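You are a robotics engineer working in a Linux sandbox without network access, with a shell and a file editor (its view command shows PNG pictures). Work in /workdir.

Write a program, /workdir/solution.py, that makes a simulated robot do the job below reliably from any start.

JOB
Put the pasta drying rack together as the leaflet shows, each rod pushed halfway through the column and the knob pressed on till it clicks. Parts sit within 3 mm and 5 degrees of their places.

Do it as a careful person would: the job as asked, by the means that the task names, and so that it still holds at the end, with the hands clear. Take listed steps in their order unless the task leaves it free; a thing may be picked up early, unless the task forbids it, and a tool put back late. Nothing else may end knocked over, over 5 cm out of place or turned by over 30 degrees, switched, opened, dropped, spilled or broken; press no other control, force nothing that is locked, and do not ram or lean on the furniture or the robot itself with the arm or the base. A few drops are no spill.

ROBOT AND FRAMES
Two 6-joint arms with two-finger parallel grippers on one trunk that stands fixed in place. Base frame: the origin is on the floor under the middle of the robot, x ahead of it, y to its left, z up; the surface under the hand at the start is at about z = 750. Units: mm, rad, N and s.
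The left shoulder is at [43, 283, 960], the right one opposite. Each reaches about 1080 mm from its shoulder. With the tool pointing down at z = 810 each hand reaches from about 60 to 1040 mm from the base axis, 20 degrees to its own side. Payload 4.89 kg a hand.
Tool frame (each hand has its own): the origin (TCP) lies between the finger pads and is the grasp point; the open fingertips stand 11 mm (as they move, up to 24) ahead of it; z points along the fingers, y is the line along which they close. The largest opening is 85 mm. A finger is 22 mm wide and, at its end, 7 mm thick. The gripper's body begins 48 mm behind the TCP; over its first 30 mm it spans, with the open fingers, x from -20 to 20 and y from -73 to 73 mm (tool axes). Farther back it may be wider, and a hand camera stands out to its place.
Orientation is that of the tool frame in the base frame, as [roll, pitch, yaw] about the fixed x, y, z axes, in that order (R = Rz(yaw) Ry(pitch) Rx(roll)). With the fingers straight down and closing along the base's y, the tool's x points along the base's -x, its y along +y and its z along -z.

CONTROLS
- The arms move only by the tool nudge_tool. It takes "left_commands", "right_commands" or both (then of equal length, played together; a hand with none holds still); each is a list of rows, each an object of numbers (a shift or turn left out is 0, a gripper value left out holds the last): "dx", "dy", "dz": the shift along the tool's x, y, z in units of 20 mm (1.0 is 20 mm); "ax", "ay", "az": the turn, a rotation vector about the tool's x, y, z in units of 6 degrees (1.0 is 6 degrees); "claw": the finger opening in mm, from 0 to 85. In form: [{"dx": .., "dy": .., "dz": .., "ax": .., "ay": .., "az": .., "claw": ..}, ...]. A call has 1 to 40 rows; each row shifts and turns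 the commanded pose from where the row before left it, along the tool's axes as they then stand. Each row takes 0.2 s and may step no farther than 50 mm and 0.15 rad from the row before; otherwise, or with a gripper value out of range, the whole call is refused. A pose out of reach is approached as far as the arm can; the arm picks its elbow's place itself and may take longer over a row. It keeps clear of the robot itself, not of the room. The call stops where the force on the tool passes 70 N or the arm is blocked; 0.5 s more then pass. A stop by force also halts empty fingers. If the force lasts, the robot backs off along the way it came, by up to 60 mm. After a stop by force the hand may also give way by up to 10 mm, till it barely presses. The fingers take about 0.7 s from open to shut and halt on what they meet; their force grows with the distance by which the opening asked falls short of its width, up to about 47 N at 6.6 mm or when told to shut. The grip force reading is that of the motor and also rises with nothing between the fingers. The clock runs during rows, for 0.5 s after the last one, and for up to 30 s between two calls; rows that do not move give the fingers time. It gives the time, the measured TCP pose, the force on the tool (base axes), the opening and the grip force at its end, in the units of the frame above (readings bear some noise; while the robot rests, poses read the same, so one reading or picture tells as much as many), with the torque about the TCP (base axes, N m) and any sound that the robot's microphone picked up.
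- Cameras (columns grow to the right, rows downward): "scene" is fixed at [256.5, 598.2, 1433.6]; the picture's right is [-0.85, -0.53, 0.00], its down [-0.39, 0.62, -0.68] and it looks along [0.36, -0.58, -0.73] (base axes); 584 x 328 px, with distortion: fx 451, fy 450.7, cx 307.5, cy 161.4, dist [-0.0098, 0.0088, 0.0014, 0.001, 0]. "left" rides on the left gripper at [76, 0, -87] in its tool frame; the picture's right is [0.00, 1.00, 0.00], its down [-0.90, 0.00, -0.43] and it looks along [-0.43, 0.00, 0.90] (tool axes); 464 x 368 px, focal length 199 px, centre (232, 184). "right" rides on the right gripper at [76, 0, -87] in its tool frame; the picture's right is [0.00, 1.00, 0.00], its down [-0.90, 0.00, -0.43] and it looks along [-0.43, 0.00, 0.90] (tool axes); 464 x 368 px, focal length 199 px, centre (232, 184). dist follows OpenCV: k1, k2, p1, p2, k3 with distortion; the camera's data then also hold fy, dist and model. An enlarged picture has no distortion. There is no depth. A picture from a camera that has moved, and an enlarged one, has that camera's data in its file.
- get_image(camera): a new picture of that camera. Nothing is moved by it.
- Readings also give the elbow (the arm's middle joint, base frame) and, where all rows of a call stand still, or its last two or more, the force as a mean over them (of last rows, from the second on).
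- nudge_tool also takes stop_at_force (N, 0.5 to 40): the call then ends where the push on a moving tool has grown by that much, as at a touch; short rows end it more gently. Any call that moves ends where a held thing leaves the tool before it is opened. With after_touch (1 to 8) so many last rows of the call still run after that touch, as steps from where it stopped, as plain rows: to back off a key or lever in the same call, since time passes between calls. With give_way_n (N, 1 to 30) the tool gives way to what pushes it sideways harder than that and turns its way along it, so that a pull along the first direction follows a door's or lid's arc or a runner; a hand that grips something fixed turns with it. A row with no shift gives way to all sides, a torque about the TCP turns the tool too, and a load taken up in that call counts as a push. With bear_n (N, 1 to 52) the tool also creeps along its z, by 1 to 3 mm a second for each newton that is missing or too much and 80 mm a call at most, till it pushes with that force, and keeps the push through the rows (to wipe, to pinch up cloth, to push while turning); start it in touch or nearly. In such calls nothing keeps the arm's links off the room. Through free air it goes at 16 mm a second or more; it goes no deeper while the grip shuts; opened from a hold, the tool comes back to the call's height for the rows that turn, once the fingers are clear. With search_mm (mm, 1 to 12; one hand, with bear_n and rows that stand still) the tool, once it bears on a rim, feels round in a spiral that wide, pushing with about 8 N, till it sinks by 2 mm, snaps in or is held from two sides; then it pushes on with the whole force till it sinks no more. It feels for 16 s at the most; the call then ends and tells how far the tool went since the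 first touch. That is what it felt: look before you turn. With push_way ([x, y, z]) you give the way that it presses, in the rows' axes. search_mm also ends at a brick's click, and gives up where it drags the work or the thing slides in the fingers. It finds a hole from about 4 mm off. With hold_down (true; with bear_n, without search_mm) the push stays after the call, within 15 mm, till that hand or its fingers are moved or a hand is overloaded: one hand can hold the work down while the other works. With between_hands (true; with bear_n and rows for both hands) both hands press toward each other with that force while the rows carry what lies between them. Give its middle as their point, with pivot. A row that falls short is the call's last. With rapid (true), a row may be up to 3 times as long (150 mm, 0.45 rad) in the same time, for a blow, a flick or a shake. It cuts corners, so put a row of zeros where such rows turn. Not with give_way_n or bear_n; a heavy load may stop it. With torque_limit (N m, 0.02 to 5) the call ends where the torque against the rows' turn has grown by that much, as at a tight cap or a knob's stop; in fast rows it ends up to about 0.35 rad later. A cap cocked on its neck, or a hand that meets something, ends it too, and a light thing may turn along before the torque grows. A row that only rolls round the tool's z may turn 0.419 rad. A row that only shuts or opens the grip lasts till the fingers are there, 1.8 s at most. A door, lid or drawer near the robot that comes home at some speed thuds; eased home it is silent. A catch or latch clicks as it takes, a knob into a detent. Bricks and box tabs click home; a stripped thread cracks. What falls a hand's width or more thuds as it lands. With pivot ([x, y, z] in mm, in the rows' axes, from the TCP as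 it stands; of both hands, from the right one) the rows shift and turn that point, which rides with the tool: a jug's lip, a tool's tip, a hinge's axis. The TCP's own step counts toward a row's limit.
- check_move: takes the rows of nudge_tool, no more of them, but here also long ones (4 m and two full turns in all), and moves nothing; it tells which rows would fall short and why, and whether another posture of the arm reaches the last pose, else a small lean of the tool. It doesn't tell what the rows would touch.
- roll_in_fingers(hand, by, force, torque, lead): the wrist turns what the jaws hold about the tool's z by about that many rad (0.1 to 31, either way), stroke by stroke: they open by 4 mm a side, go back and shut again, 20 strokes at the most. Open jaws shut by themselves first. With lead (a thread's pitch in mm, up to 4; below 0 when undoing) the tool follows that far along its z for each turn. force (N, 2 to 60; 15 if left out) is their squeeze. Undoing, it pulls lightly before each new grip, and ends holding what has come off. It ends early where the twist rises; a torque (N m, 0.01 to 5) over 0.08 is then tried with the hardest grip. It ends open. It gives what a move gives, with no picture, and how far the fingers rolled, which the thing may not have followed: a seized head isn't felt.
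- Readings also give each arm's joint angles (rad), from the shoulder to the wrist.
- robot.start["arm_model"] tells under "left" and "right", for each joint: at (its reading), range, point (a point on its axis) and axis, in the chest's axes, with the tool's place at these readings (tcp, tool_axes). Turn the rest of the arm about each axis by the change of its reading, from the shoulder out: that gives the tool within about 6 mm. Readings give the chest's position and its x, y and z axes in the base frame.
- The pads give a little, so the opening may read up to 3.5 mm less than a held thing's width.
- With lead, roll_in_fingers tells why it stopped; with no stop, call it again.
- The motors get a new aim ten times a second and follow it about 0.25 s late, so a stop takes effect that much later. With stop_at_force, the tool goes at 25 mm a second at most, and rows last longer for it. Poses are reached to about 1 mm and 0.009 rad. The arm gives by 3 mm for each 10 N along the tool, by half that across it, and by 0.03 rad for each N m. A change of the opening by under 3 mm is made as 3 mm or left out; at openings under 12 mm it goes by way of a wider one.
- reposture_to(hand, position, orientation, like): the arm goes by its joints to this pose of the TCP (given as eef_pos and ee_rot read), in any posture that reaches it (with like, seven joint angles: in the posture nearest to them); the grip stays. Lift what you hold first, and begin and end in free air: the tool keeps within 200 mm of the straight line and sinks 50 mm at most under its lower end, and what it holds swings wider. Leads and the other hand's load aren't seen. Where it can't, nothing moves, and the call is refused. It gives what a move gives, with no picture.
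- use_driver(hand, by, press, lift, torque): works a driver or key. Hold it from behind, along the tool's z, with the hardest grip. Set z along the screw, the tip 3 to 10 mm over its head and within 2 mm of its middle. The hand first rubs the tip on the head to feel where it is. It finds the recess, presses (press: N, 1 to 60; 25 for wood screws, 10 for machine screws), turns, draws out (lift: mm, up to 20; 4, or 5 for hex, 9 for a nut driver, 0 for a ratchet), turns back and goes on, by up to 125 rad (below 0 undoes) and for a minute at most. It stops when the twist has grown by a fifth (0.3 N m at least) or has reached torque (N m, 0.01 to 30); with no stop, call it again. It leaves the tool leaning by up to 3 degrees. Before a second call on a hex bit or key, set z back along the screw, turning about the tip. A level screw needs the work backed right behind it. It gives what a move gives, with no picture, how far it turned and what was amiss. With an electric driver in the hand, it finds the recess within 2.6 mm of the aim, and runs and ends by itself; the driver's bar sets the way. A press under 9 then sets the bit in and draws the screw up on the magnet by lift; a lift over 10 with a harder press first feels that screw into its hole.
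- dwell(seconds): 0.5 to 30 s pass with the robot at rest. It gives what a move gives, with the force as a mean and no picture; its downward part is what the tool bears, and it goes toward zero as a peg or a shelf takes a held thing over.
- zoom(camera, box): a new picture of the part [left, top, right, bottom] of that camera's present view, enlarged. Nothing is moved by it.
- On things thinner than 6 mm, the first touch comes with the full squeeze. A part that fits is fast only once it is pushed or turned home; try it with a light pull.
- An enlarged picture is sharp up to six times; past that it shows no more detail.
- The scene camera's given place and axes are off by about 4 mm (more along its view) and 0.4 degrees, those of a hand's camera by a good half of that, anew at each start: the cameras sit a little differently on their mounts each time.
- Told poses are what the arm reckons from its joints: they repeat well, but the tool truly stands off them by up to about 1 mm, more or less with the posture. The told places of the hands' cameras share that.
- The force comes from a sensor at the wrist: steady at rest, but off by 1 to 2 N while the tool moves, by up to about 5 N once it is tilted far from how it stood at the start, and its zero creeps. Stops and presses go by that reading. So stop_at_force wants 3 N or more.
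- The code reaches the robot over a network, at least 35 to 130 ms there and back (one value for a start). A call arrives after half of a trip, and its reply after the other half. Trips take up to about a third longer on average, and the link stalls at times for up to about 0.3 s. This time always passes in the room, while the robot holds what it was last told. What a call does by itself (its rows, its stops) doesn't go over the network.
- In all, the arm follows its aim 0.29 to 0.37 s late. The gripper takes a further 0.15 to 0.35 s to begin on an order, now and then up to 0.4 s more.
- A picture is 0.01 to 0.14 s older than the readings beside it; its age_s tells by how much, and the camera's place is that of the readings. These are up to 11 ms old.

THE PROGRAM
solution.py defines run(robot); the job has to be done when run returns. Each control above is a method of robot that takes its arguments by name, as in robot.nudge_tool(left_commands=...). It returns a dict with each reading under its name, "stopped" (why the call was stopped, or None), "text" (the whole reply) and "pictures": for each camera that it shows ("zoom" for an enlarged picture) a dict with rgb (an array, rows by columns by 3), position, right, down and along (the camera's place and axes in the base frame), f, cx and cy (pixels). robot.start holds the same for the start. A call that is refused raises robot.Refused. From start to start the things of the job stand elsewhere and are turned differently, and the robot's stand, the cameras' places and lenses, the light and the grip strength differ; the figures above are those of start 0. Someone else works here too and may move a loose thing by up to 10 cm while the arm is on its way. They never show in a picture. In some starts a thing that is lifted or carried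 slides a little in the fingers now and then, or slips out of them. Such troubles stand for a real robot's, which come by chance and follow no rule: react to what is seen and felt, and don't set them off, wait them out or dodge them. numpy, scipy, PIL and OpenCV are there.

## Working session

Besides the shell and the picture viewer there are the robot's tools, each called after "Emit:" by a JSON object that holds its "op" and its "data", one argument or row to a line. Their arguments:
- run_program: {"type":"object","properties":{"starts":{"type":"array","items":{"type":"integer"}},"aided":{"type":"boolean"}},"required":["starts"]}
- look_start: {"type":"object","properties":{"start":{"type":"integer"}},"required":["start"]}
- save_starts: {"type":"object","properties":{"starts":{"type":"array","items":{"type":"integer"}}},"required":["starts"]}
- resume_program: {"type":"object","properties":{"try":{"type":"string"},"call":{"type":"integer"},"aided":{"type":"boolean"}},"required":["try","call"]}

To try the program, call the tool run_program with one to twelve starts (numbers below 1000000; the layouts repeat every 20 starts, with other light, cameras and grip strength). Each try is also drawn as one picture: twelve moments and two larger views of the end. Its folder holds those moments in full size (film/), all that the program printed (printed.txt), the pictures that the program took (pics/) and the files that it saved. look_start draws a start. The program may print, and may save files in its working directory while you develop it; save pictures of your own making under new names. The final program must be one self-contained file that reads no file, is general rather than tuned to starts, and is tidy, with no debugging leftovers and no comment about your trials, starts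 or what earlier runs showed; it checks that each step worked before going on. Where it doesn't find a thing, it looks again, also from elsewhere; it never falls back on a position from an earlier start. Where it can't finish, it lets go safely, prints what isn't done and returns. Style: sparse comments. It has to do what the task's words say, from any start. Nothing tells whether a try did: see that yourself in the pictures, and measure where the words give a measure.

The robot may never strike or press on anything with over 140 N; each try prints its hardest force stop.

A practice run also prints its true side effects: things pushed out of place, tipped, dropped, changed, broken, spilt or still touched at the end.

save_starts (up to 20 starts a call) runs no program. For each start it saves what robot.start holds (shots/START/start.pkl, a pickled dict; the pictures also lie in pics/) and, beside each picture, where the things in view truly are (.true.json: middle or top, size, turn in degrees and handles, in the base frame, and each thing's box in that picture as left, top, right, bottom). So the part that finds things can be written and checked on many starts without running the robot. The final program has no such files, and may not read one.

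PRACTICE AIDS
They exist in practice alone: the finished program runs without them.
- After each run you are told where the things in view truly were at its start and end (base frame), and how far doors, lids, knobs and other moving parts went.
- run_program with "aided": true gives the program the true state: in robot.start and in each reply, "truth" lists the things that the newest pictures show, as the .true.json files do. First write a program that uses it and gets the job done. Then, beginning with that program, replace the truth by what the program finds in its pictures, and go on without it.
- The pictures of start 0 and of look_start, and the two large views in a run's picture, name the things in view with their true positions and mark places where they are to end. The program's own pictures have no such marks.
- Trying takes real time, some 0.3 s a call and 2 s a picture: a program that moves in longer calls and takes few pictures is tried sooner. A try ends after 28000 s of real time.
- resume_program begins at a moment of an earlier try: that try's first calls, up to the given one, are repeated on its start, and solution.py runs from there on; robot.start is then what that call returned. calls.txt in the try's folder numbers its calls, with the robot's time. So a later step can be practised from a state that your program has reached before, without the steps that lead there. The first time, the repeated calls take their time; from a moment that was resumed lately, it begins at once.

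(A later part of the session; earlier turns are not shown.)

```bash
cd /workdir/dev; ls; wc -l m*.py; cat build.sh; cat m5_job.py
```

```text
bak15
base0.py
build.sh
core.py
dbg.py
e1.py
ed.py
fits.py
g10.py
g2.py
g3.py
g4.py
g5.py
g6.py
g7.py
g8.py
g9.py
geo.py
grip.pkl
h1.py
h2.py
h3.py
h4.py
h5.py
k59.py
lint.py
m0_head.py
m1_parts.py
m2_arm.py
m3_vision.py
m4_hand.py
m5_job.py
m5_old.txt
mock.py
mont.py
o1.py
o2.py
o3.py
o4.py
o5.py
o6.py
o7.py
o8.py
off.py
p1.py
p2.py
p3.py
peek.py
rp.py
show.sh
sm.py
t1.py
t2.py
t3.py
tA.py
tD.py
tH.py
tb.py
   94 m0_head.py
  126 m1_parts.py
  160 m2_arm.py
  338 m3_vision.py
  258 m4_hand.py
  811 m5_job.py
   31 mock.py
   11 mont.py
 1829 total
#!/bin/bash
# build.sh [final]
cd /workdir/dev
cat m0_head.py m1_parts.py m2_arm.py m3_vision.py m4_hand.py m5_job.py > core.py
if [ "$1" = final ]; then cp core.py ../solution.py; else cat core.py dbg.py > ../solution.py; fi
python3 -m py_compile ../solution.py && wc -l ../solution.py


# ---------------------------------------------------------------- finding the parts

def best(results):
    return max(results, key=lambda result: result[1])


class Cell:
    """The robot, and what is known of the things on the table."""

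    def __init__(self, robot):
        self.robot, self.reading, self.sounds = robot, robot.start, ""
        self.random, self.doubt = np.random.default_rng(0), 0.0
        self.things = {"table": Box(Pose([850, 0, TABLE - 100]), [600, 900, 100]),
                       "trunk": Box(Pose([0, 0, 400]), [170, 560, 405]),
                       "mast": Box(Pose([-90, 0, 1200]), [50, 50, 500]),
                       "head": Box(Pose([-60, 0, 1600]), [100, 95, 200])}
        self.places, self.bare, self.table, self.leaflet, self.rack = {}, [], None, None, None
        self.left, self.right = Hand(self, "left"), Hand(self, "right")
        self.left.other, self.right.other = self.right, self.left
        self.fitted, self.dropped, self.tray = {}, set(), None

    @property
    def carrier(self):
        return next((hand for hand in (self.left, self.right) if hand.part), None)

    @property
    def free_hand(self):
        return self.left if self.right.pinch else self.right

    def cheapest(self, options, purpose):
        options = [(price + self.doubt * self.random.random(), choice) for price, choice in options if price < np.inf]
        if not options:
            raise Cramped(f"there is no room {purpose}")
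        return min(options, key=lambda option: option[0])[1]

    def with_either(self, hand, action):
        """Tries it with that hand, then with the other arm out of the way, then with the other hand."""
        with suppress(Cramped):
            return hand, action(hand)
        self.unsteady()
        with suppress(Cramped):
            hand.other.park()
            return hand, action(hand)
        hand.park()
        return hand.other, action(hand.other)

    def unsteady(self):
        for hand in (self.left, self.right):
            if hand.pinch:
                hand.pinch = None
                hand.claw(50)
                hand.slide(hand.haven)

    def fall_risk(self, points):
        return np.exp(-np.maximum(depth_inside(self.table, points), 0) / 70) + (points[..., 2] - TABLE) / 2000

    def note_dropped(self, part, place):
        self.places[part.name] = place
        self.dropped.add(part)

    def forget(self, prefix):
        self.things = {name: thing for name, thing in self.things.items() if not name.startswith(prefix)}

    def survey(self):
        views = []
        for hand in (self.left, self.right):
            shots = [(hand.plain, hand.pose)]
            eye = np.array([520, -230 * hand.arm.side, 1330]) + self.doubt * self.random.uniform(-80, 80, 3)
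            for tilt in rad([3, 28]):
                R = rot(-tilt * Y) @ DOWN
                hand.travel(Pose(eye - R @ MOUNT.p, R))
                shots.append((hand.picture(), hand.pose))
            hand.calibrate([picture for picture, _ in shots])
            views += [View(picture, pose, hand.mount, 85) for picture, pose in shots[1:]]
        self.table, self.leaflet = table_outline(views), find_leaflet(views)
        if self.leaflet is None:
            raise Trouble("the leaflet's stand is not in sight")
        sheet = self.leaflet @ Pose(LEAFLET_SLOPE / 2, frame(LEAFLET_SLOPE, X))
        self.things["leaflet"] = Box(sheet, [6, LEAFLET_HALF + 6, norm(LEAFLET_SLOPE) / 2 + 3])
        self.things["leaflet base"] = Box(self.leaflet @ Pose(97 * X), [100, LEAFLET_HALF + 6, 4])
        for part in (FOOT, COLUMN, ROD, KNOB):
            spots = [spot for view in views[::2] for spot in self.spot(part, view)]
            if spots:
                top = max(score for score, _ in spots) - (0.2 if part is ROD else 0)
                self.places[part.name] = np.median([pose.p for score, pose in spots if score >= top], axis=0)
        self.bare = np.vstack([bare_spots(view) for view in views])
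        self.right.park()
        self.find_rack()

    def spot(self, part, view):
        """Rough poses of what looks like that part, as (score, pose), likeliest first."""
        ground = view.on_level(view.pixels(), TABLE + 25)
        usable = (view.sees(ground) & (depth_inside(self.table, ground) > -25)).astype(np.uint8)
        sheet = view.project(self.leaflet(leaflet_border(5).reshape(-1, 3)))
        cv2.fillConvexPoly(usable, cv2.convexHull(np.clip(sheet, -9e3, 9e3).astype(np.int32)), 0)
        usable = (usable > 0) & (view.unblocked() if part is ROD else True)
        if part is KNOB:
            return [(score, Pose(view.on_level(uv, TABLE + 22))) for score, uv in red_blobs(view, usable)]
        return [(score, Pose(middle, frame(way, Z))) for score, middle, way in find_bars(view, usable, *part.bar)]

    def locate(self, part, hand, study):
        """Looks where the part was last, then all over the table. Gives what study makes of it."""
        last = self.places.get(part.name, np.array([600, 0, TABLE]))
        grid = sorted((np.array([x, y, TABLE]) for x in (520, 800) for y in (0, 330, -330, 600, -600)),
                      key=lambda place: norm(place - last))
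        agenda = [(place, 0) for place in [last] + grid]
        distance = 300 if part in (FOOT, KNOB) and not self.fitted else 420
        while agenda:
            place, followed = agenda.pop(0)
            place = np.r_[place[:2], TABLE + 25]
            with suppress(Cramped):
                nearer = hand.other if place[1] * hand.arm.side > 200 else hand
                looker, _ = self.with_either(nearer, lambda hand: hand.peer(place, distance))
                view = looker.look()
                spots = self.spot(part, view)
                if part is ROD:
                    spots = self.sort_rods(spots)
                found = study(looker, view, [spot for spot in spots if norm(spot[1].p - place) < 170])
                if found:
                    return found
                agenda[:0] = [(pose.p, followed + 1) for _, pose in spots[:2 - followed] if norm(pose.p - place) > 40]
        self.dropped.discard(part)
        raise Trouble(f"the {part.name} is nowhere to be seen")

    def find_rack(self):
        self.place_rack(self.locate(FOOT, self.left, self.study_foot))

    def place_rack(self, rack):
        self.rack, self.places["foot"] = rack, rack.p
        self.things["foot"] = Box(rack.back(FOOT_THICK / 2), [FOOT_HALF, FOOT_HALF, FOOT_THICK / 2])
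        self.forget("fitted")
        for name, (part, pose) in self.fitted.items():
            self.things[f"fitted {name}"] = part.solid(rack @ pose)

    def note_fitted(self, name, part=None, pose=None):
        """Keeps track of what sits in the rack, in the rack's frame; without a part, of what does not after all."""
        self.fitted.pop(name, None)
        if part:
            self.fitted[name] = part, pose
        self.place_rack(self.rack)

    def inspect(self, name, points, bearings, judge):
        """Looks at a fitted part from the side, and again from elsewhere where judge does not find it."""
        for again, slants in enumerate(((55, 45, 35), (35, 45, 25), (45, 60, 30))):
            hand, _ = self.with_either(self.free_hand, lambda hand: hand.peer(points, 330, slants, bearings, again > 0))
            found = judge(hand)
            if found is not None:
                return found
        self.note_dropped(self.fitted[name][0], self.rack.p)
        self.note_fitted(name)
        raise Trouble(f"the {name} is not in its place")

    def study_foot(self, hand, view, spots):
        for _, rough in spots[:2]:
            foot, quality = fit([view], foot_outline, Pose(rough.p, frame(Z, rough.z)), (25, 25, 0, 0, 0, 8))
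            if quality < 0.6:
                continue
            turns = [foot.turned(Z * turn, foot.p) for turn in circle(4)]
            if self.fitted:
                return min(turns, key=self.rack.apart)
            close = hand.zoom(foot.p, 30)
            wood = np.median(close.tone, axis=(0, 1))
            cut = [np.mean(norm(sample(close.tone, close.project(turn(MORTISE_ENDS))) - wood, axis=2) > 35)
                   for turn in turns[:2]]
            if np.ptp(cut) > 0.25:
                return turns[int(np.argmax(cut))]
        return None

    def settle_height(self, hand, views, outline, pose, middle):
        """Adds a picture from across a long part, which may lie at any height and slope."""
        pivot = Pose(middle, frame(pose.z, views[0].camera.p - middle))
        ends = pivot([-ROD_HALF * Z, ROD_HALF * Z])
        hand.peer(ends, 380, (35, 25, 45), azimuth(pose.z) + rad([60, 90, 120, 240, 270, 300]), elsewhere=True)
        views.append(hand.zoom(ends, 45))
        return fit(views, outline, pose, (35, 3, 25, 1, 15, 0), pivot, 6000)

    def study_column(self, hand, view, spots):
        for _, rough in spots[:2]:
            views = [hand.zoom(rough([-140 * Z, 140 * Z]), 40)]
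            guesses = [rough.turned(Z * flip, rough.p).back(125) for flip in (0, np.pi)]
            shafts = [fit(views, shaft_outline, guess, (25, 10, 25, 4, 0, 0), rough) for guess in guesses]
            shaft, quality = best(shafts)
            if COLUMN in self.dropped and quality > 0.25:
                shaft, _ = self.settle_height(hand, views, shaft_outline, shaft, shaft(COLUMN.middle))
                shafts = [(shaft.turned(flip * shaft.x, shaft(COLUMN_TOP / 2 * Z)), 0) for flip in (0, np.pi)]
            results = []
            for shaft, _ in shafts:
                rolls = [shaft @ Pose(R=rot(Z * roll)) for roll in circle(18) / 2]
                column, _ = best(search(views, column_outline, roll, (0, 0, 12, 0, 0, 5), count=80) for roll in rolls)
                results.append(fit(views, column_outline, column, (1, 1, 2, 0, 0, 6)))
            column, quality = best(results)
            if quality > (0.6 if len(views) == 1 else 0.5):
                for _, knob in self.spot(KNOB, view)[:1]:
                    self.things["knob"], self.places["knob"] = Capsule(knob([-5 * Z, 5 * Z]), 17), knob.p
                if COLUMN not in self.dropped and abs(column.p[2] - COLUMN_REST) < 4:
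                    self.place_board(Pose([*column.p[:2], TABLE], frame(Z, column.z)))
                return column, views
        return None

    def place_board(self, board):
        self.things["board"] = Box(board @ Pose([125, 16, 0]), [160, 75, 8])
        self.things["board peg"] = Box(board @ Pose([62, 57, 0]), [5, 5, 18])
        for along in (35, 125):
            self.things[f"board cradle {along}"] = Box(board @ Pose(along * X), [6, 28, 25])

    def place_tray(self, tray):
        self.tray, self.things["tray"] = tray, Box(tray, [160, 125, 8])
        for side in (-1, 1):
            self.things[f"tray rail {side}"] = Box(tray @ Pose(side * TRAY_RAILS * X), [5, 118, 25])

    def racked(self, rod):
        x, y, _ = (self.tray.inv() @ rod).p
        return abs(rod.z @ self.tray.y) < 0.03 and abs(x) < 40 and abs(y) < 110 and abs(wrap(y - 20, TRAY_PITCH)) < 6

    def sort_rods(self, spots):
        """Leaves out the tray's rails, and the rods in the tray while a dropped one, which may lie on them, is about."""
        if self.tray:
            spots = [(score, rod) for score, rod in spots
                     if abs(rod.z @ self.tray.x) > 0.04 or abs(abs(self.tray.inv()(rod.p)[0]) - TRAY_RAILS) > 6]
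        self.forget("rod")
        self.things.update({f"rod {i}": ROD.solid(rod) for i, (score, rod) in enumerate(spots) if score > 0.7})
        if self.tray and ROD in self.dropped:
            return [spot for spot in spots if not self.racked(spot[1])]
        return sorted(spots, key=lambda spot: (-min(spot[0], 0.75), norm(spot[1].p - self.rack.p)))

    def study_rod(self, hand, view, spots):
        for _, rough in spots[:3]:
            views = [hand.zoom(rough([-ROD_HALF * Z, ROD_HALF * Z]), 45 if ROD in self.dropped else 25)]
            pivot = Pose(rough.p, frame(rough.z, view.camera.p - rough.p))
            rod, quality = fit(views, rod_outline, rough, (25, 4, 35, 2, 0, 0), pivot, 4000)
            level = quality > 0.8 and abs(rod.p[2] - ROD_REST) < 4 and ROD not in self.dropped
            if not level and support(views, rod_sides, rod) > 0.5:
                rod, quality = self.settle_height(hand, views, rod_outline, rod, rod.p)
            if quality > 0.55:
                others = {name: rod.inv()(thing.ends) for name, thing in self.things.items() if name.startswith("rod")}
                for name, ends in others.items():
                    if np.abs(ends[:, 1]).max() < 15:
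                        del self.things[name]
                row = [round(ends[0, 1] / TRAY_PITCH) for ends in others.values() if abs(ends[0, 1] - ends[1, 1]) < 8]
                if level and len(row) > 3 and np.ptp(row) == 5:
                    middle = rod((max(row) - 2.5) * TRAY_PITCH * Y)
                    self.place_tray(Pose([*middle[:2], TABLE], frame(Z, rod.z)))
                return rod, views
        return None

    def study_knob(self, hand, view, spots):
        for _, rough in spots[:1]:
            views = [hand.zoom(rough.p, 30)]
            sight = unit(view.camera.p - rough.p)
            bearings = [bearing for bearing in circle(12) if between(slanted(rad(40), bearing), sight) > 0.5]
            hand, _ = self.with_either(hand, lambda hand: hand.peer(rough.p, 230 + 60 * self.doubt, (45, 35), bearings))
            views.append(hand.zoom(rough.p, 40))
            blobs = [red_blobs(close, True) for close in views]
            if not all(blobs):
                return None
            middle = crossing([close.camera.p for close in views], [v.rays(b[0][1]) for v, b in zip(views, blobs)])
            results = []
            for axis in [Z, -Z] + [slanted(KNOB_LYING, bearing) for bearing in circle(12)]:
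                guess = Pose(middle + 2 * axis, frame(axis, X + 0.1 * Z))
                results.append(search(views, knob_outline, guess, (3, 3, 3, 0, 0, 15), Pose(middle), 300))
            knob, quality = fit(views, knob_outline, best(results)[0], (2, 2, 2, 0, 0, 10), Pose(middle))
< truncated lines 339-589 >
... does not hide the hole
        hand.travel(start @ hand.held.inv())
        close = hand.zoom([start(ROD_HALF * Z), (self.rack @ hole).p], 25)
        rod = self.measure_rod(hand, close)
        close.blockers["held"] = ROD.at(rod)
        pivot = Pose((self.rack @ hole).p, frame(start.z, Z))
        column, quality = fit([close.without("column")], column_outline, self.rack, (2, 5, 2, 1.5, 0, 0), pivot)
        if quality < 0.38:
            raise Trouble("the hole is not where it should be")
        seat, tip = column @ hole, hand.held(ROD_HALF * Z)
        entry = seat.back(ROD_HALF + COLUMN_RADIUS + 6)
        hand.slide(entry @ hand.held.inv())
        hand.bring(tip, entry(ROD_HALF * Z))
        hand.haven = hand.aim + -30 * seat.z
        with suppress(Lost):
            through = all(hand.slide(hand.aim + (seat.p - hand.pose(hand.held(ahead * Z))), feel=self.firmness())
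                          for ahead in (125, 60, 0))
            if through:
                hand.bring(hand.held.p, seat.p, seat.z)
            elif hand.slide(hand.haven, feel=25):
                raise Trouble("the rod does not slide through")
        offset = (self.rack @ HOLES[k]).inv()(hand.pose(hand.held.p))[2]
        self.note_fitted(f"rod {k + 1}", ROD, HOLES[k].back(-offset))
        hand.release(ROD)

    def rod_offset(self, k, hand):
        """How far the rod's middle lies from the column's, along the hole; None where it is not seen there."""
        name = f"rod {k + 1}"
        place, seen = self.fitted[name][1], False
        for margin in (70, 150):
            view = hand.zoom(self.rack([HOLES[k].p, place.p]), margin)
            column, quality = fit([view.without("column")], column_outline, self.rack, (5, 5, 3, 1, 1, 1), self.rack @ Pose(HOLES[k].p))
            hole = column @ HOLES[k]
            rod, rod_quality = fit([view.without(name)], rod_sides, column @ place, (2, 1, 0, 2.5, 2.5, 0), hole)
            middle = find_rings(view.without(name), rod)
            if min(quality, rod_quality) > 0.35 and middle is not None:
                return (crossing([view.camera.p, hole.p], [unit(middle - view.camera.p), hole.z]) - hole.p) @ hole.z
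            seen |= rod_quality > 0.55
        if seen or quality < 0.3:
            raise Trouble(f"the middle of {name} cannot be made out")
        return None

    def centre_rod(self, k):
        name, hole = f"rod {k + 1}", self.rack @ HOLES[k]
        rings, across = hole([-ROD_RINGS * Z, ROD_RINGS * Z]), azimuth(hole.z) + rad([70, 90, 110, 250, 270, 290])
        for tolerance in (1.5, 1.5, 1.8, 2.0, 2.3):
            offset = self.inspect(name, rings, across, partial(self.rod_offset, k))
            self.note_fitted(name, ROD, HOLES[k].back(-offset))
            if abs(offset) < tolerance:
                return
            self.shift_rod(k, offset)
        raise Trouble(f"{name} does not stay halfway")

    def rod_shifts(self, hand, k, offset):
        things = hand.obstacles(skip=("arm", f"fitted rod {k + 1}"))
        for along, lean, side, roll in product((120, 90, -90, -120), (0, 0.5), (1, -1), rad([0, 25, -25, 50, -50])):
            R = rot(Z * roll) @ frame(-np.cos(lean) * X - np.sign(along) * np.sin(lean) * Z, side * Z)
            grip = HOLES[k] @ Pose((along + offset) * Z, R).back(12)
            grasp = self.rack @ grip
            done = grasp + -offset * (self.rack @ HOLES[k]).z
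            poses = [grasp.back(APPROACH), grasp, done, done.back(APPROACH)]
            if (along + offset) * np.sign(along) > 50:
                price = hand.cost(poses, gripper_balls(ROD.width + 18), things) + hand.detour(grasp)
                yield price + abs(roll) - abs(along) / 200, grip, poses

    def shift_rod(self, k, offset):
        hand, name = self.free_hand, f"rod {k + 1}"
        grip = self.with_pinch(hand, self.rod_shifts(hand, k, offset), k)
        grasp, planned = self.rack @ grip, self.rack @ self.fitted[name][1]
        hand.claw(ROD.width + 18)
        hand.travel(grasp.back(APPROACH))
        rod, quality = fit([hand.look().without(name)], rod_sides, planned, (2, 5, 0, 2, 1, 0))
        if quality > 0.3:
            grasp = rod @ planned.inv() @ grasp
        hand.slide(grasp.back(30))
        if not hand.slide(hand.aim + (grasp.p - hand.pose.p), feel=4):
            raise Trouble("the fingers met a rod")
        hand.claw(0)
        target = hand.pose.p - offset * planned.z
        if hand.slide(hand.aim + -offset * planned.z, feel=self.firmness() + 5):
            hand.bring(0 * Z, target, planned.z)
        self.note_fitted(name, ROD, HOLES[k].back((target - hand.pose.p) @ planned.z))
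        hand.release(ROD)

    def thread_rod(self, k):
        if f"rod {k + 1}" not in self.fitted:
            self.insert_rod(k)
        self.centre_rod(k)

    def check_rods(self):
        middle = self.rack(HOLES[3].p)
        self.unsteady()
        self.left.park()
        hand, _ = self.with_either(self.right, lambda hand: hand.peer(middle, 360, (0, 15, 30)))
        view = hand.zoom(middle, ROD_HALF + 35)
        view.blockers.clear()
        rack, _ = fit([view], spokes_outline, self.rack, (6, 6, 6, 1.5, 1.5, 3), Pose(middle))
        for k, hole in enumerate(HOLES):
            rod, quality = fit([view], rod_outline, rack @ hole, (0.5, 1, 2.5, 1.5, 0.5, 0))
            if quality < 0.3 or abs((rod.p - rack(hole.p)) @ rod.z) > 2.2:
                self.thread_rod(k)

    # -------- knob

    def knob_grasps(self, hand, knob, leans):
        things = hand.obstacles(skip=("knob",))
        for turn, lean, depth in product(circle(16), rad(leans), (9, 16)):
            R = frame(-Z, heading(azimuth(knob.z) + turn)) @ rot(Y * lean)
            grasp = grasp_at(knob.p, R, KNOB.width, knob_height(knob.z) - 2, depth)
            price = hand.cost([grasp.back(APPROACH), grasp + Z, grasp + LIFT], gripper_balls(KNOB.width + 18), things)
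            yield price + hand.detour(grasp) + 4 * abs(grasp.y @ knob.z) + depth / 10, grasp

    def knob_rests(self, hand, held, near):
        """Tool poses that leave the knob on the bare table, upright or else on its side."""
        things = hand.obstacles(skip=("knob",))
        room = np.min([thing.distance(self.bare) for thing in hand.obstacles(skip=("knob", "table"))], axis=0)
        spots = self.bare[(room > 70) & (norm(self.bare - self.rack.p, axis=1) > KNOB_BERTH + 30)]
        remoteness = norm(spots - near, axis=1) + 0.5 * norm(spots - hand.arm.base, axis=1) + 600 * self.fall_risk(spots)
        leans = wrap(np.arctan2(held.z[0], -held.z[2]) - np.array([0, KNOB_LYING, -KNOB_LYING, np.pi]))
        for lean, spot, bearing in product(leans, spots[np.argsort(remoteness)][:16:5], circle(8)):
            if abs(lean) < rad(68):
                R = frame(-Z, heading(bearing)) @ rot(Y * lean) @ held.R
                tool = Pose(spot + knob_height(R[:, 2]) * Z, R) @ held.inv()
                price = hand.cost([tool + LIFT, tool + Z, tool.back(APPROACH)], gripper_balls(KNOB.width + 16), things)
                yield price + 5 * between(R[:, 2], Z) + lean ** 2 + hand.detour(tool), tool

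    def rest_knob(self, hand):
        self.set_down(hand, self.cheapest(self.knob_rests(hand, hand.held, hand.pose.p), "to set the knob down"))

    def turning_grasp(self, hand, knob):
        wanted = 0 if knob.z[2] > 0.7 else rad(40) if knob.z[2] > -0.7 else rad(50)
        grasps = [(price + 3 * abs(between(grasp.z, -Z) - wanted), grasp)
                  for price, grasp in self.knob_grasps(hand, knob, np.arange(-60, 61, 10)) if price < np.inf]
        options = [(price + min((p for p, _ in self.knob_rests(hand, grasp.inv() @ knob, knob.p)), default=np.inf), grasp)
                   for price, grasp in sorted(grasps, key=lambda option: option[0])[:20]]
        return self.cheapest(options, "to turn the knob over")

    def ready_knob(self, berth=KNOB_BERTH):
        """Gets the knob upright, by way of its side if need be, and clear of where the rods will stand out."""
        for _ in range(6):
            if not self.carrier:
                knob, views = self.locate(KNOB, self.left, self.study_knob)
                self.things["knob"], self.places["knob"] = KNOB.solid(knob), knob.p
                if knob.z[2] > 0.9 and norm(knob.p - self.rack.p) > berth:
                    return knob, views
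                self.take(self.left, KNOB, knob, views, self.turning_grasp, (5, 5, 4, 0, 0, 6))
            hand = self.carrier
            self.forget("knob")
            self.measure_held(hand, [hand.zoom(hand.pose(hand.held.p), 32)], knob_outline, 2)
            self.rest_knob(hand)
        raise Trouble("the knob does not stay upright")

    def knob_seats(self, hand, held):
        things = hand.obstacles(skip=("fitted column", "fitted knob", "knob", "arm"))
        for turn in circle(16):
            seat = self.rack @ Pose(KNOB_SEAT.p, rot(Z * turn))
            tool = seat @ held.inv()
            yield hand.cost([tool + 40 * Z, tool], gripper_balls(46), things) + hand.detour(tool), seat

    def knob_grasp(self, hand, knob):
        grasps = self.knob_grasps(hand, knob, [0, 15, -15, 30, -30, 45, -45, 60, -60])
        return self.cheapest([(price + 2 * between(grasp.z, -Z), grasp) for price, grasp in grasps], "to grasp the knob")

    def press_home(self, hand):
        touch = hand.aim
        for _ in range(8):
            if "snap" in self.sounds or hand.read("ft_force")[2] > 52:
                break
            hand.slide(hand.aim + -3 * Z, 1.5)
        hand.slide(touch, 4)

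    def mount_knob(self):
        self.unsteady()
        if not self.carrier:
            self.right.park()
            self.take(self.left, KNOB, *self.ready_knob(0), self.knob_grasp, (5, 5, 4, 0, 0, 6))
        hand = self.carrier
        self.forget("knob")
        hand.other.park()
        for _ in range(2):
            seat = self.cheapest(self.knob_seats(hand, hand.held), "to put the knob on")
            tool = seat @ hand.held.inv()
            hand.travel(tool + (30 * Z - 20 * unit(tool.x * [1, 1, 0])))
            close = hand.zoom([seat.p - KNOB_BASE * Z, hand.pose(hand.held.p)], 28)
            knob = self.measure_held(hand, [close], knob_outline, 2)
            if between(knob.z, Z) < rad(10):
                break
        close.blockers["held"] = KNOB.at(knob)
        column, quality = fit([close.without("column")], column_outline, self.rack, (6, 6, 1, 0, 0, 0))
        if quality < 0.35:
            raise Trouble("the column is not where it was")
        seat, self.sounds = seat + (column.p - self.rack.p), ""
        with suppress(Lost):
            hand.slide((seat + (PEG + 5) * Z) @ hand.held.inv())
            hand.bring(hand.held(-KNOB_BASE * Z), seat.p + (PEG + 5 - KNOB_BASE) * Z)
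            hand.haven = hand.aim + 15 * Z
            hand.slide(hand.aim + -(PEG + 10) * Z, 1.5, feel=5)
            if hand.pose(hand.held.p)[2] > seat.p[2] + 5:
                raise Trouble("the knob does not go over the peg")
            self.press_home(hand)
        self.note_fitted("knob", KNOB, KNOB_SEAT)
        hand.release(KNOB)
        hand.park()

    def push_knob(self):
        """Presses the loose knob down with the tips of the shut fingers."""
        hand = self.left
        held = Pose((fingertip(0) + KNOB_PROFILE[-1, 0]) * Z, DOWN)
        tool = self.cheapest(self.knob_seats(hand, held), "to press the knob") @ held.inv()
        hand.other.park()
        hand.claw(50)
        hand.travel(tool + 30 * Z)
        seat = self.rack @ KNOB_SEAT
        knob, quality = fit([hand.zoom(seat.p, 30).without("knob")], knob_outline, seat, (8, 8, 1, 0, 0, 0))
        if quality < 0.4:
            raise Trouble("the knob is not where it was")
        hand.claw(0)
        hand.slide(tool + (knob.p - seat.p + 8 * Z))
        hand.slide(hand.aim + -12 * Z, 1.5, feel=5)
        self.press_home(hand)
        hand.slide(hand.haven)

    def fit_knob(self):
        def seated(hand):
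            seat = self.rack @ KNOB_SEAT
            knob, quality = fit([hand.zoom(seat.p, 40).without("knob")], knob_outline, seat, (8, 8, 3, 5, 5, 0))
            return knob if quality > 0.4 else None

        if "knob" not in self.fitted:
            self.mount_knob()
        self.inspect("knob", self.rack(KNOB_SEAT.p), circle(12), seated)
        if "snap" not in self.sounds:
            self.push_knob()
        if "snap" not in self.sounds:
            raise Trouble("the knob has not clicked")

    # -------- setbacks

    def back_out(self):
        for hand in (self.free_hand, self.free_hand.other):
            if hand.pinch:
                self.unsteady()
            if hand.aim.apart(hand.haven) > 3:
                if hand.part is None:
                    hand.claw(min(hand.opening + 20, 85))
                if not hand.slide(hand.haven, feel=25) and hand.part:
                    hand.claw(hand.part.width + 16)
                    hand.slide(hand.aim.back(APPROACH), feel=25)
                hand.haven = hand.aim

    def put_back(self):
        """A long part that has swung in the fingers comes level again as it is lowered onto its old place."""
        hand = self.carrier
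        if hand and hand.part is KNOB:
            self.rest_knob(hand)
        elif hand:
            tool, place = hand.source
            lowest = [hand.part.solid(pose).ends[:, 2].min() for pose in (place, tool @ hand.held)]
            self.set_down(hand, tool, LIFT + 1.3 * max(lowest[0] - lowest[1], 0) * Z)

    def attempt(self, step):
        trouble, failures = None, 0
        for _ in range(10):
            self.doubt = 0.3 * failures
            try:
                if trouble:
                    self.back_out()
                if failures in (2, 4, 6) and not isinstance(trouble, Lost):
                    self.put_back()
                    if self.rack:
                        self.right.park()
                        self.find_rack()
                step()
                return None
            except (Trouble, self.robot.Refused) as setback:
                trouble = setback
                failures += not isinstance(trouble, Lost)
                if failures > 6:
                    break
        return trouble

    def withdraw(self):
        for action in (self.back_out, self.put_back, self.back_out, self.left.park, self.right.park):
            with suppress(Trouble, self.robot.Refused):
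                action()


def run(robot):
    job = Job(robot)
    steps = [("finding the parts", job.survey), ("the column", job.stand_column), ("readying the knob", job.ready_knob),
             *((f"rod {k + 1}", partial(job.thread_rod, k)) for k in range(6)),
             ("the knob", job.fit_knob), ("the last check of the rods", job.check_rods)]
    for i, (_, step) in enumerate(steps):
        reason = job.attempt(step)
        if reason:
            print(f"Not done: {', '.join(name for name, _ in steps[i:])} ({reason}).")
            break
    job.withdraw()
```

```bash
cd /workdir/dev; sed -n 262,530p m5_job.py
```

```text
                results.append(search(views, knob_outline, guess, (3, 3, 3, 0, 0, 15), Pose(middle), 300))
            knob, quality = fit(views, knob_outline, best(results)[0], (2, 2, 2, 0, 0, 10), Pose(middle))
            if quality > 0.45:
                return knob, views
        return None


# ---------------------------------------------------------------- the job

ROD_GRIPS, STAND_OFF, KNOB_BERTH = (60, 80, 100, 120, 135), ROD_HALF + COLUMN_RADIUS + 30, 205.0
ROD_LEAN = frame(slanted(rad(60), np.pi), -Z)


def knob_height(axis):
    return (KNOB_PROFILE @ [-axis[2], norm(axis[:2])]).max()


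def grasp_at(point, R, width, room, depth):
    """Tool pose with that point between the pads, drawn back till the fingertips stay within the room below it."""
    corner = 11 * abs(R[2, 0]) + (width / 2 + 12) * abs(R[2, 1])
    return Pose(point, R).back(max(depth, fingertip(width) - (room - corner) / -R[2, 2]))


class Job(Cell):
    def take(self, hand, part, pose, views, choose_grasp, reach):
        def approach(hand):
            grasp = choose_grasp(hand, pose)
            hand.claw(part.width + 18)
            hand.travel(grasp.back(APPROACH))
            return grasp

        for _ in range(3):
            self.places[part.name] = pose(part.middle)
            hand, grasp = self.with_either(hand, approach)
            near = hand.zoom(pose.p, 35) if part is KNOB else hand.look()
            pivot = Pose(grasp.p, frame(Z, np.cross(grasp.y, Z)))
            planned, pose = pose, fit(views + [near], part.outline, pose, reach, pivot)[0]
            if support([near], part.outline, pose) < 0.3:
                raise Trouble(f"the {part.name} is not where it was")
            if pose.apart(planned) < 8:
                break
        else:
            raise Trouble(f"the {part.name} does not lie still")
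        grasp = pose @ planned.inv() @ grasp
        hand.slide(grasp.back(40))
        if not hand.slide(hand.aim + (grasp.p - hand.pose.p), feel=6) and norm(hand.pose.p - grasp.p) > 3:
            raise Trouble(f"the fingers met something beside the {part.name}")
        hand.claw(0)
        if not hand.grips(part):
            raise Trouble(f"the fingers missed the {part.name}")
        hand.part, hand.held, hand.source = part, hand.pose.inv() @ pose, (hand.pose, pose)
        self.dropped.discard(part)
        hand.haven = hand.aim + LIFT
        hand.slide(hand.haven, 9)

    def set_down(self, hand, tool, lift=LIFT):
        part = hand.part
        self.places[part.name] = tool(hand.held(part.middle))
        hand.travel(tool + lift)
        hand.slide(tool + 15 * Z, feel=12)
        hand.slide(tool + -1.5 * Z, 2.5, feel=4)
        hand.release(part)

    def firmness(self):
        return min(13 + 15 * self.doubt, 30)

    def measure_held(self, hand, views, outline, play):
        """Where the part is now: it may have slid, or swung about the line between the pads."""
        grip, results = hand.pose.back(-12), []
        for swing, slide, turn in [(0, 3, 2)] + [(swing, 15, 8) for swing in range(-36, 37, 12)]:
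            guess = (hand.pose @ hand.held).turned(rad(swing) * grip.y, grip.p)
            pose, _ = search(views, outline, guess, (slide, 1.2, slide, play, turn, play), grip, 1500)
            pose, quality = fit(views, outline, pose, (3, 0.6, 3, play, 2 + play, play), grip, 300)
            results.append((pose, quality - 0.002 * abs(swing) - 0.003 * slide))
        pose, quality = best(results)
        hand.held = hand.pose.inv() @ pose
        if quality < (0.5 if hand.part is ROD else 0.3):
            self.put_back()
            raise Trouble("a part has shifted in the fingers")
        return pose

    # -------- column

    def column_seats(self, hand, held):
        things = hand.obstacles(skip=("arm", "foot", "table"))
        for turn in (0, np.pi):
            seat = self.rack.turned(Z * turn, self.rack.p)
            tool = seat @ held.inv()
            yield (hand.cost([tool + 60 * Z, tool], hand.shape(COLUMN, held), things)
                   + hand.cost([tool.back(APPROACH)], gripper_balls(60), things)), seat

    def column_grasp(self, hand, column):
        things, options = hand.obstacles(), []
        for along, lean, roll, room in product((90, 75, 102, 62), rad([30, 42, 18]), rad([0, 15, -15, 30, -30]), (22, 15)):
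            R = rot(column.z * roll) @ frame(column.z, Z) @ frame(-np.cos(lean) * X - np.sin(lean) * Z, -Z)
            grasp = grasp_at(column(along * Z), R, COLUMN.width, room, 5)
            depth = grasp.inv()(column(along * Z))[2]
            price = hand.cost([grasp.back(APPROACH), grasp], gripper_balls(COLUMN.width + 18), things)
            if price < np.inf and depth < 16:
                price += abs(along - 90) / 60 + abs(lean - rad(30)) + abs(roll) + depth / 10
                options.append((price + min(price for price, _ in self.column_seats(hand, grasp.inv() @ column)), grasp))
        return self.cheapest(options, "to grasp the column")

    def insert_column(self):
        if not self.carrier:
            column, views = self.locate(COLUMN, self.left, self.study_column)
            self.take(self.left, COLUMN, column, views, self.column_grasp, (6, 6, 10, 1, 6, 1.5))
        hand, helper = self.carrier, self.carrier.other
        for _ in range(2):
            helper.park()
            seat = self.cheapest(self.column_seats(hand, hand.held), "to stand the column up")
            hand.travel((seat + LIFT) @ hand.held.inv())
            across = azimuth(hand.pose.y) + rad([0, 25, -25, 45, -45, 180, 155, 205, 135, 225])
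            helper.peer(seat(90 * Z), 300, (60, 50, 40), across)
            views = [helper.look(), hand.look()]
            column = self.measure_held(hand, views, column_outline, 3)
            if column.apart(seat + LIFT) < 25:
                break
        for view in views:
            view.blockers["held"] = COLUMN.at(column)
        foot, quality = fit(views, foot_outline, seat, (6, 6, 0, 0, 0, 3))
        if quality < 0.5:
            raise Trouble("the foot is not where it was")
        seat = seat.toward(foot, 0.5 if foot.apart(seat) < 4.5 else 1)
        self.place_rack(seat)
        with suppress(Lost):
            hand.slide((seat + (TENON + 5) * Z) @ hand.held.inv())
            for shift in [0 * Z] + [reach * heading(bearing + reach) for reach in (1.7, 3.3) for bearing in circle(6)]:
                hand.bring(hand.held(-TENON * Z), seat.p + 5 * Z + shift)
                above = hand.aim
                hand.slide(above + -(TENON + 18) * Z, 2.5, feel=self.firmness() + 10)
                if hand.pose(hand.held.p)[2] < seat.p[2] + 3:
                    break
                hand.slide(above)
            else:
                raise Trouble("the column does not go into the foot")
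        self.note_fitted("column", COLUMN, Pose())
        hand.release(COLUMN)

    def stand_column(self):
        def seated(hand):
            view = hand.zoom([self.rack.p, self.rack(COLUMN_TOP * Z)], 30)
            column, quality = fit([view.without("column")], column_outline, self.rack, (8, 8, 8, 2, 2, 3), count=6000)
            return column if quality > 0.4 else None

        if "column" not in self.fitted:
            self.insert_column()
        column = self.inspect("column", self.rack([20 * Z, 240 * Z]), circle(12), seated)
        self.place_rack(Pose(self.rack.p, frame(Z, column.x)))
        self.right.park()
        if column.p[2] > self.rack.p[2] + 6:
            raise Trouble("the column is not fully down")

    # -------- rods

    def rod_grasp(self, hand, rod):
        things, options = hand.obstacles(), []
        for behind, side, roll, room in product(ROD_GRIPS, (1, -1), rad([0, 10, -10, 20, -20]), (15, 9, 4)):
            way = side * rod.z
            R = rot(way * roll) @ frame(way, Z) @ ROD_LEAN
            grasp = grasp_at(rod.p - behind * way, R, ROD.width, room, 12)
            depth = grasp.inv()(rod.p - behind * way)[2]
            if depth < fingertip(ROD.width) + 3:
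                poses = [grasp.back(APPROACH), grasp + 2 * Z, grasp + LIFT]
                price = behind / 100 + 2 * abs(roll) + depth / 8 + hand.detour(grasp)
                options.append((price + hand.cost(poses, gripper_balls(ROD.width + 18), things), grasp))
        return self.cheapest(options, "to grasp the rod")

    def with_pinch(self, hand, pushes, k):
        """Picks one of the pushes, given as (price, choice, tool poses), and a pinch of the column that keeps clear of it."""
        holder = hand.other
        pushes = [(price, choice, hand.bulk(poses, gripper_balls(ROD.width + 18)))
                  for price, choice, poses in sorted(pushes, key=lambda push: push[0])[:14] if price < np.inf]
        things = holder.obstacles(skip=("arm", "fitted column", "fitted knob")) + [ROD.solid(self.rack @ HOLES[k])]
        pinches, options = [holder.pinch] if holder.pinch else [], []
        for slant, bearing, side in product(rad([35, 20, 50]), circle(18), (1, -1)):
            R = frame(-slanted(slant, bearing), side * heading(bearing))
            pinches.append(Pose((COLUMN_TOP - 6) * Z - R @ [3 * side, 0, fingertip(COLUMN.width) - 5], R))
        for pinch in pinches:
            tool = self.rack @ pinch
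            price = holder.cost([tool.back(APPROACH), tool], gripper_balls(50), things)
            if price < np.inf:
                price += 0.6 * (pinch is not holder.pinch) + 0.5 * (pinch.x[2] > 0) + abs(between(pinch.z, -Z) - rad(35))
                bulk = holder.bulk([tool], gripper_balls(COLUMN.width))
                for push_price, choice, swept in pushes:
                    gap = (swept.distance(bulk.centres) - 1.5 * bulk.radii).min()
                    if gap > 5:
                        options.append((price + push_price + 2 * np.exp(-gap / 15), (choice, pinch)))
        choice, pinch = self.cheapest(options, "to push the rod in")
        if pinch is not holder.pinch:
            self.steady(holder, pinch)
        return choice

    def steady(self, holder, pinch):
        """Pinches the column's top: it has play in the foot, and a rod would wedge if it tipped."""
        self.unsteady()
        holder.claw(50)
        holder.travel((self.rack @ pinch).back(APPROACH))
        column, quality = fit([holder.look().without("column")], column_outline, self.rack, (8, 8, 1, 0, 0, 1))
        if quality < 0.38:
            raise Trouble("the column is not where it was")
        if norm(column.p - self.rack.p) > 2.5:
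            self.place_rack(self.rack + (column.p - self.rack.p) * [1, 1, 0])
        tool = column @ pinch
        holder.slide(tool.back(28))
        if not holder.slide(holder.aim + (tool.p - holder.pose.p), feel=8):
            raise Trouble("the fingers met the column's top")
        holder.pinch = pinch
        holder.claw(0)
        if abs(holder.opening - COLUMN.width) > 4:
            raise Trouble("the column's top is not in the fingers")

    def fetch_rod(self):
        if self.right.pinch:
            self.unsteady()
        rod, views = self.locate(ROD, self.right, self.study_rod)
        self.take(self.right, ROD, rod, views, self.rod_grasp, (6, 6, 12, 0, 8, 1.5))
        hand = self.carrier
        way = hand.held.z * -np.sign(hand.held.z[0])
        hand.held = Pose(hand.held.p * [1, 0, 1], frame(way * [1, 0, 1], -Z))
        if self.tray:
            self.places["rod"] = self.tray.p

    def rod_pushes(self, hand, k):
        things = hand.obstacles(skip=("arm", "fitted column"))
        for flip, roll in product((0, np.pi), rad([0, 15, -15, 30, -30, 45, -45])):
            hole = HOLES[k] @ Pose(R=rot(X * flip) @ rot(Z * roll))
            poses = [(self.rack @ hole).back(d) @ hand.held.inv() for d in (STAND_OFF + 5, 140, 70, 0)]
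            leaving = [poses[-1], poses[-1].back(APPROACH)]
            price = hand.cost(poses, hand.shape(), things) + hand.cost(leaving, gripper_balls(ROD.width + 18), things)
            yield price + abs(roll) + 2.5 * self.fall_risk(poses[0](hand.held.p)), hole, poses + leaving[1:]

    def measure_rod(self, hand, close):
        """The held rod's tail shows best in the plain picture, its tip in the enlarged one."""
        grip = hand.pose(hand.held(hand.held.inv()(15 * Z) * Z))
        end = self.measure_held(hand, [hand.look()], rod_tail, 0)(-ROD_HALF * Z)
        way = grip - end
        tail = Pose(end, frame(way - (way @ hand.pose.y) * hand.pose.y, -hand.pose.z))
        guesses = [tail.turned(pitch * tail.y, end).back(-ROD_HALF) for pitch in rad([0, 2, -2, 4, -4])]
        rod, _ = best(search([close], ringed_outline, guess, (0, 0.5, 0, 0.6, 1.5, 0), tail, 800) for guess in guesses)
        rod, _ = fit([close], ringed_outline, rod, (0, 0.5, 0, 0.3, 0.5, 0), tail, 300)
        hand.held = hand.pose.inv() @ rod
        if support([close], rod_outline, rod) < 0.45 or between(hand.held.z, ROD_LEAN[2]) > rad(8):
            self.put_back()
            raise Trouble("the rod has swung in the fingers")
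        return rod

    def insert_rod(self, k):
        if not self.carrier:
            self.fetch_rod()
        hand = self.carrier
        hole = self.with_pinch(hand, self.rod_pushes(hand, k), k)
        start = self.rack @ hole @ Pose([-7, 0, -STAND_OFF])  # a little low, so that the tip does not hide the hole
        hand.travel(start @ hand.held.inv())
        close = hand.zoom([start(ROD_HALF * Z), (self.rack @ hole).p], 25)
        rod = self.measure_rod(hand, close)
        close.blockers["held"] = ROD.at(rod)
        pivot = Pose((self.rack @ hole).p, frame(start.z, Z))
        column, quality = fit([close.without("column")], column_outline, self.rack, (2, 5, 2, 1.5, 0, 0), pivot)
        if quality < 0.38:
            raise Trouble("the hole is not where it should be")
        seat, tip = column @ hole, hand.held(ROD_HALF * Z)
        entry = seat.back(ROD_HALF + COLUMN_RADIUS + 6)
        hand.slide(entry @ hand.held.inv())
        hand.bring(tip, entry(ROD_HALF * Z))
        hand.haven = hand.aim + -30 * seat.z
        with suppress(Lost):
            through = all(hand.slide(hand.aim + (seat.p - hand.pose(hand.held(ahead * Z))), feel=self.firmness())
                          for ahead in (125, 60, 0))
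```

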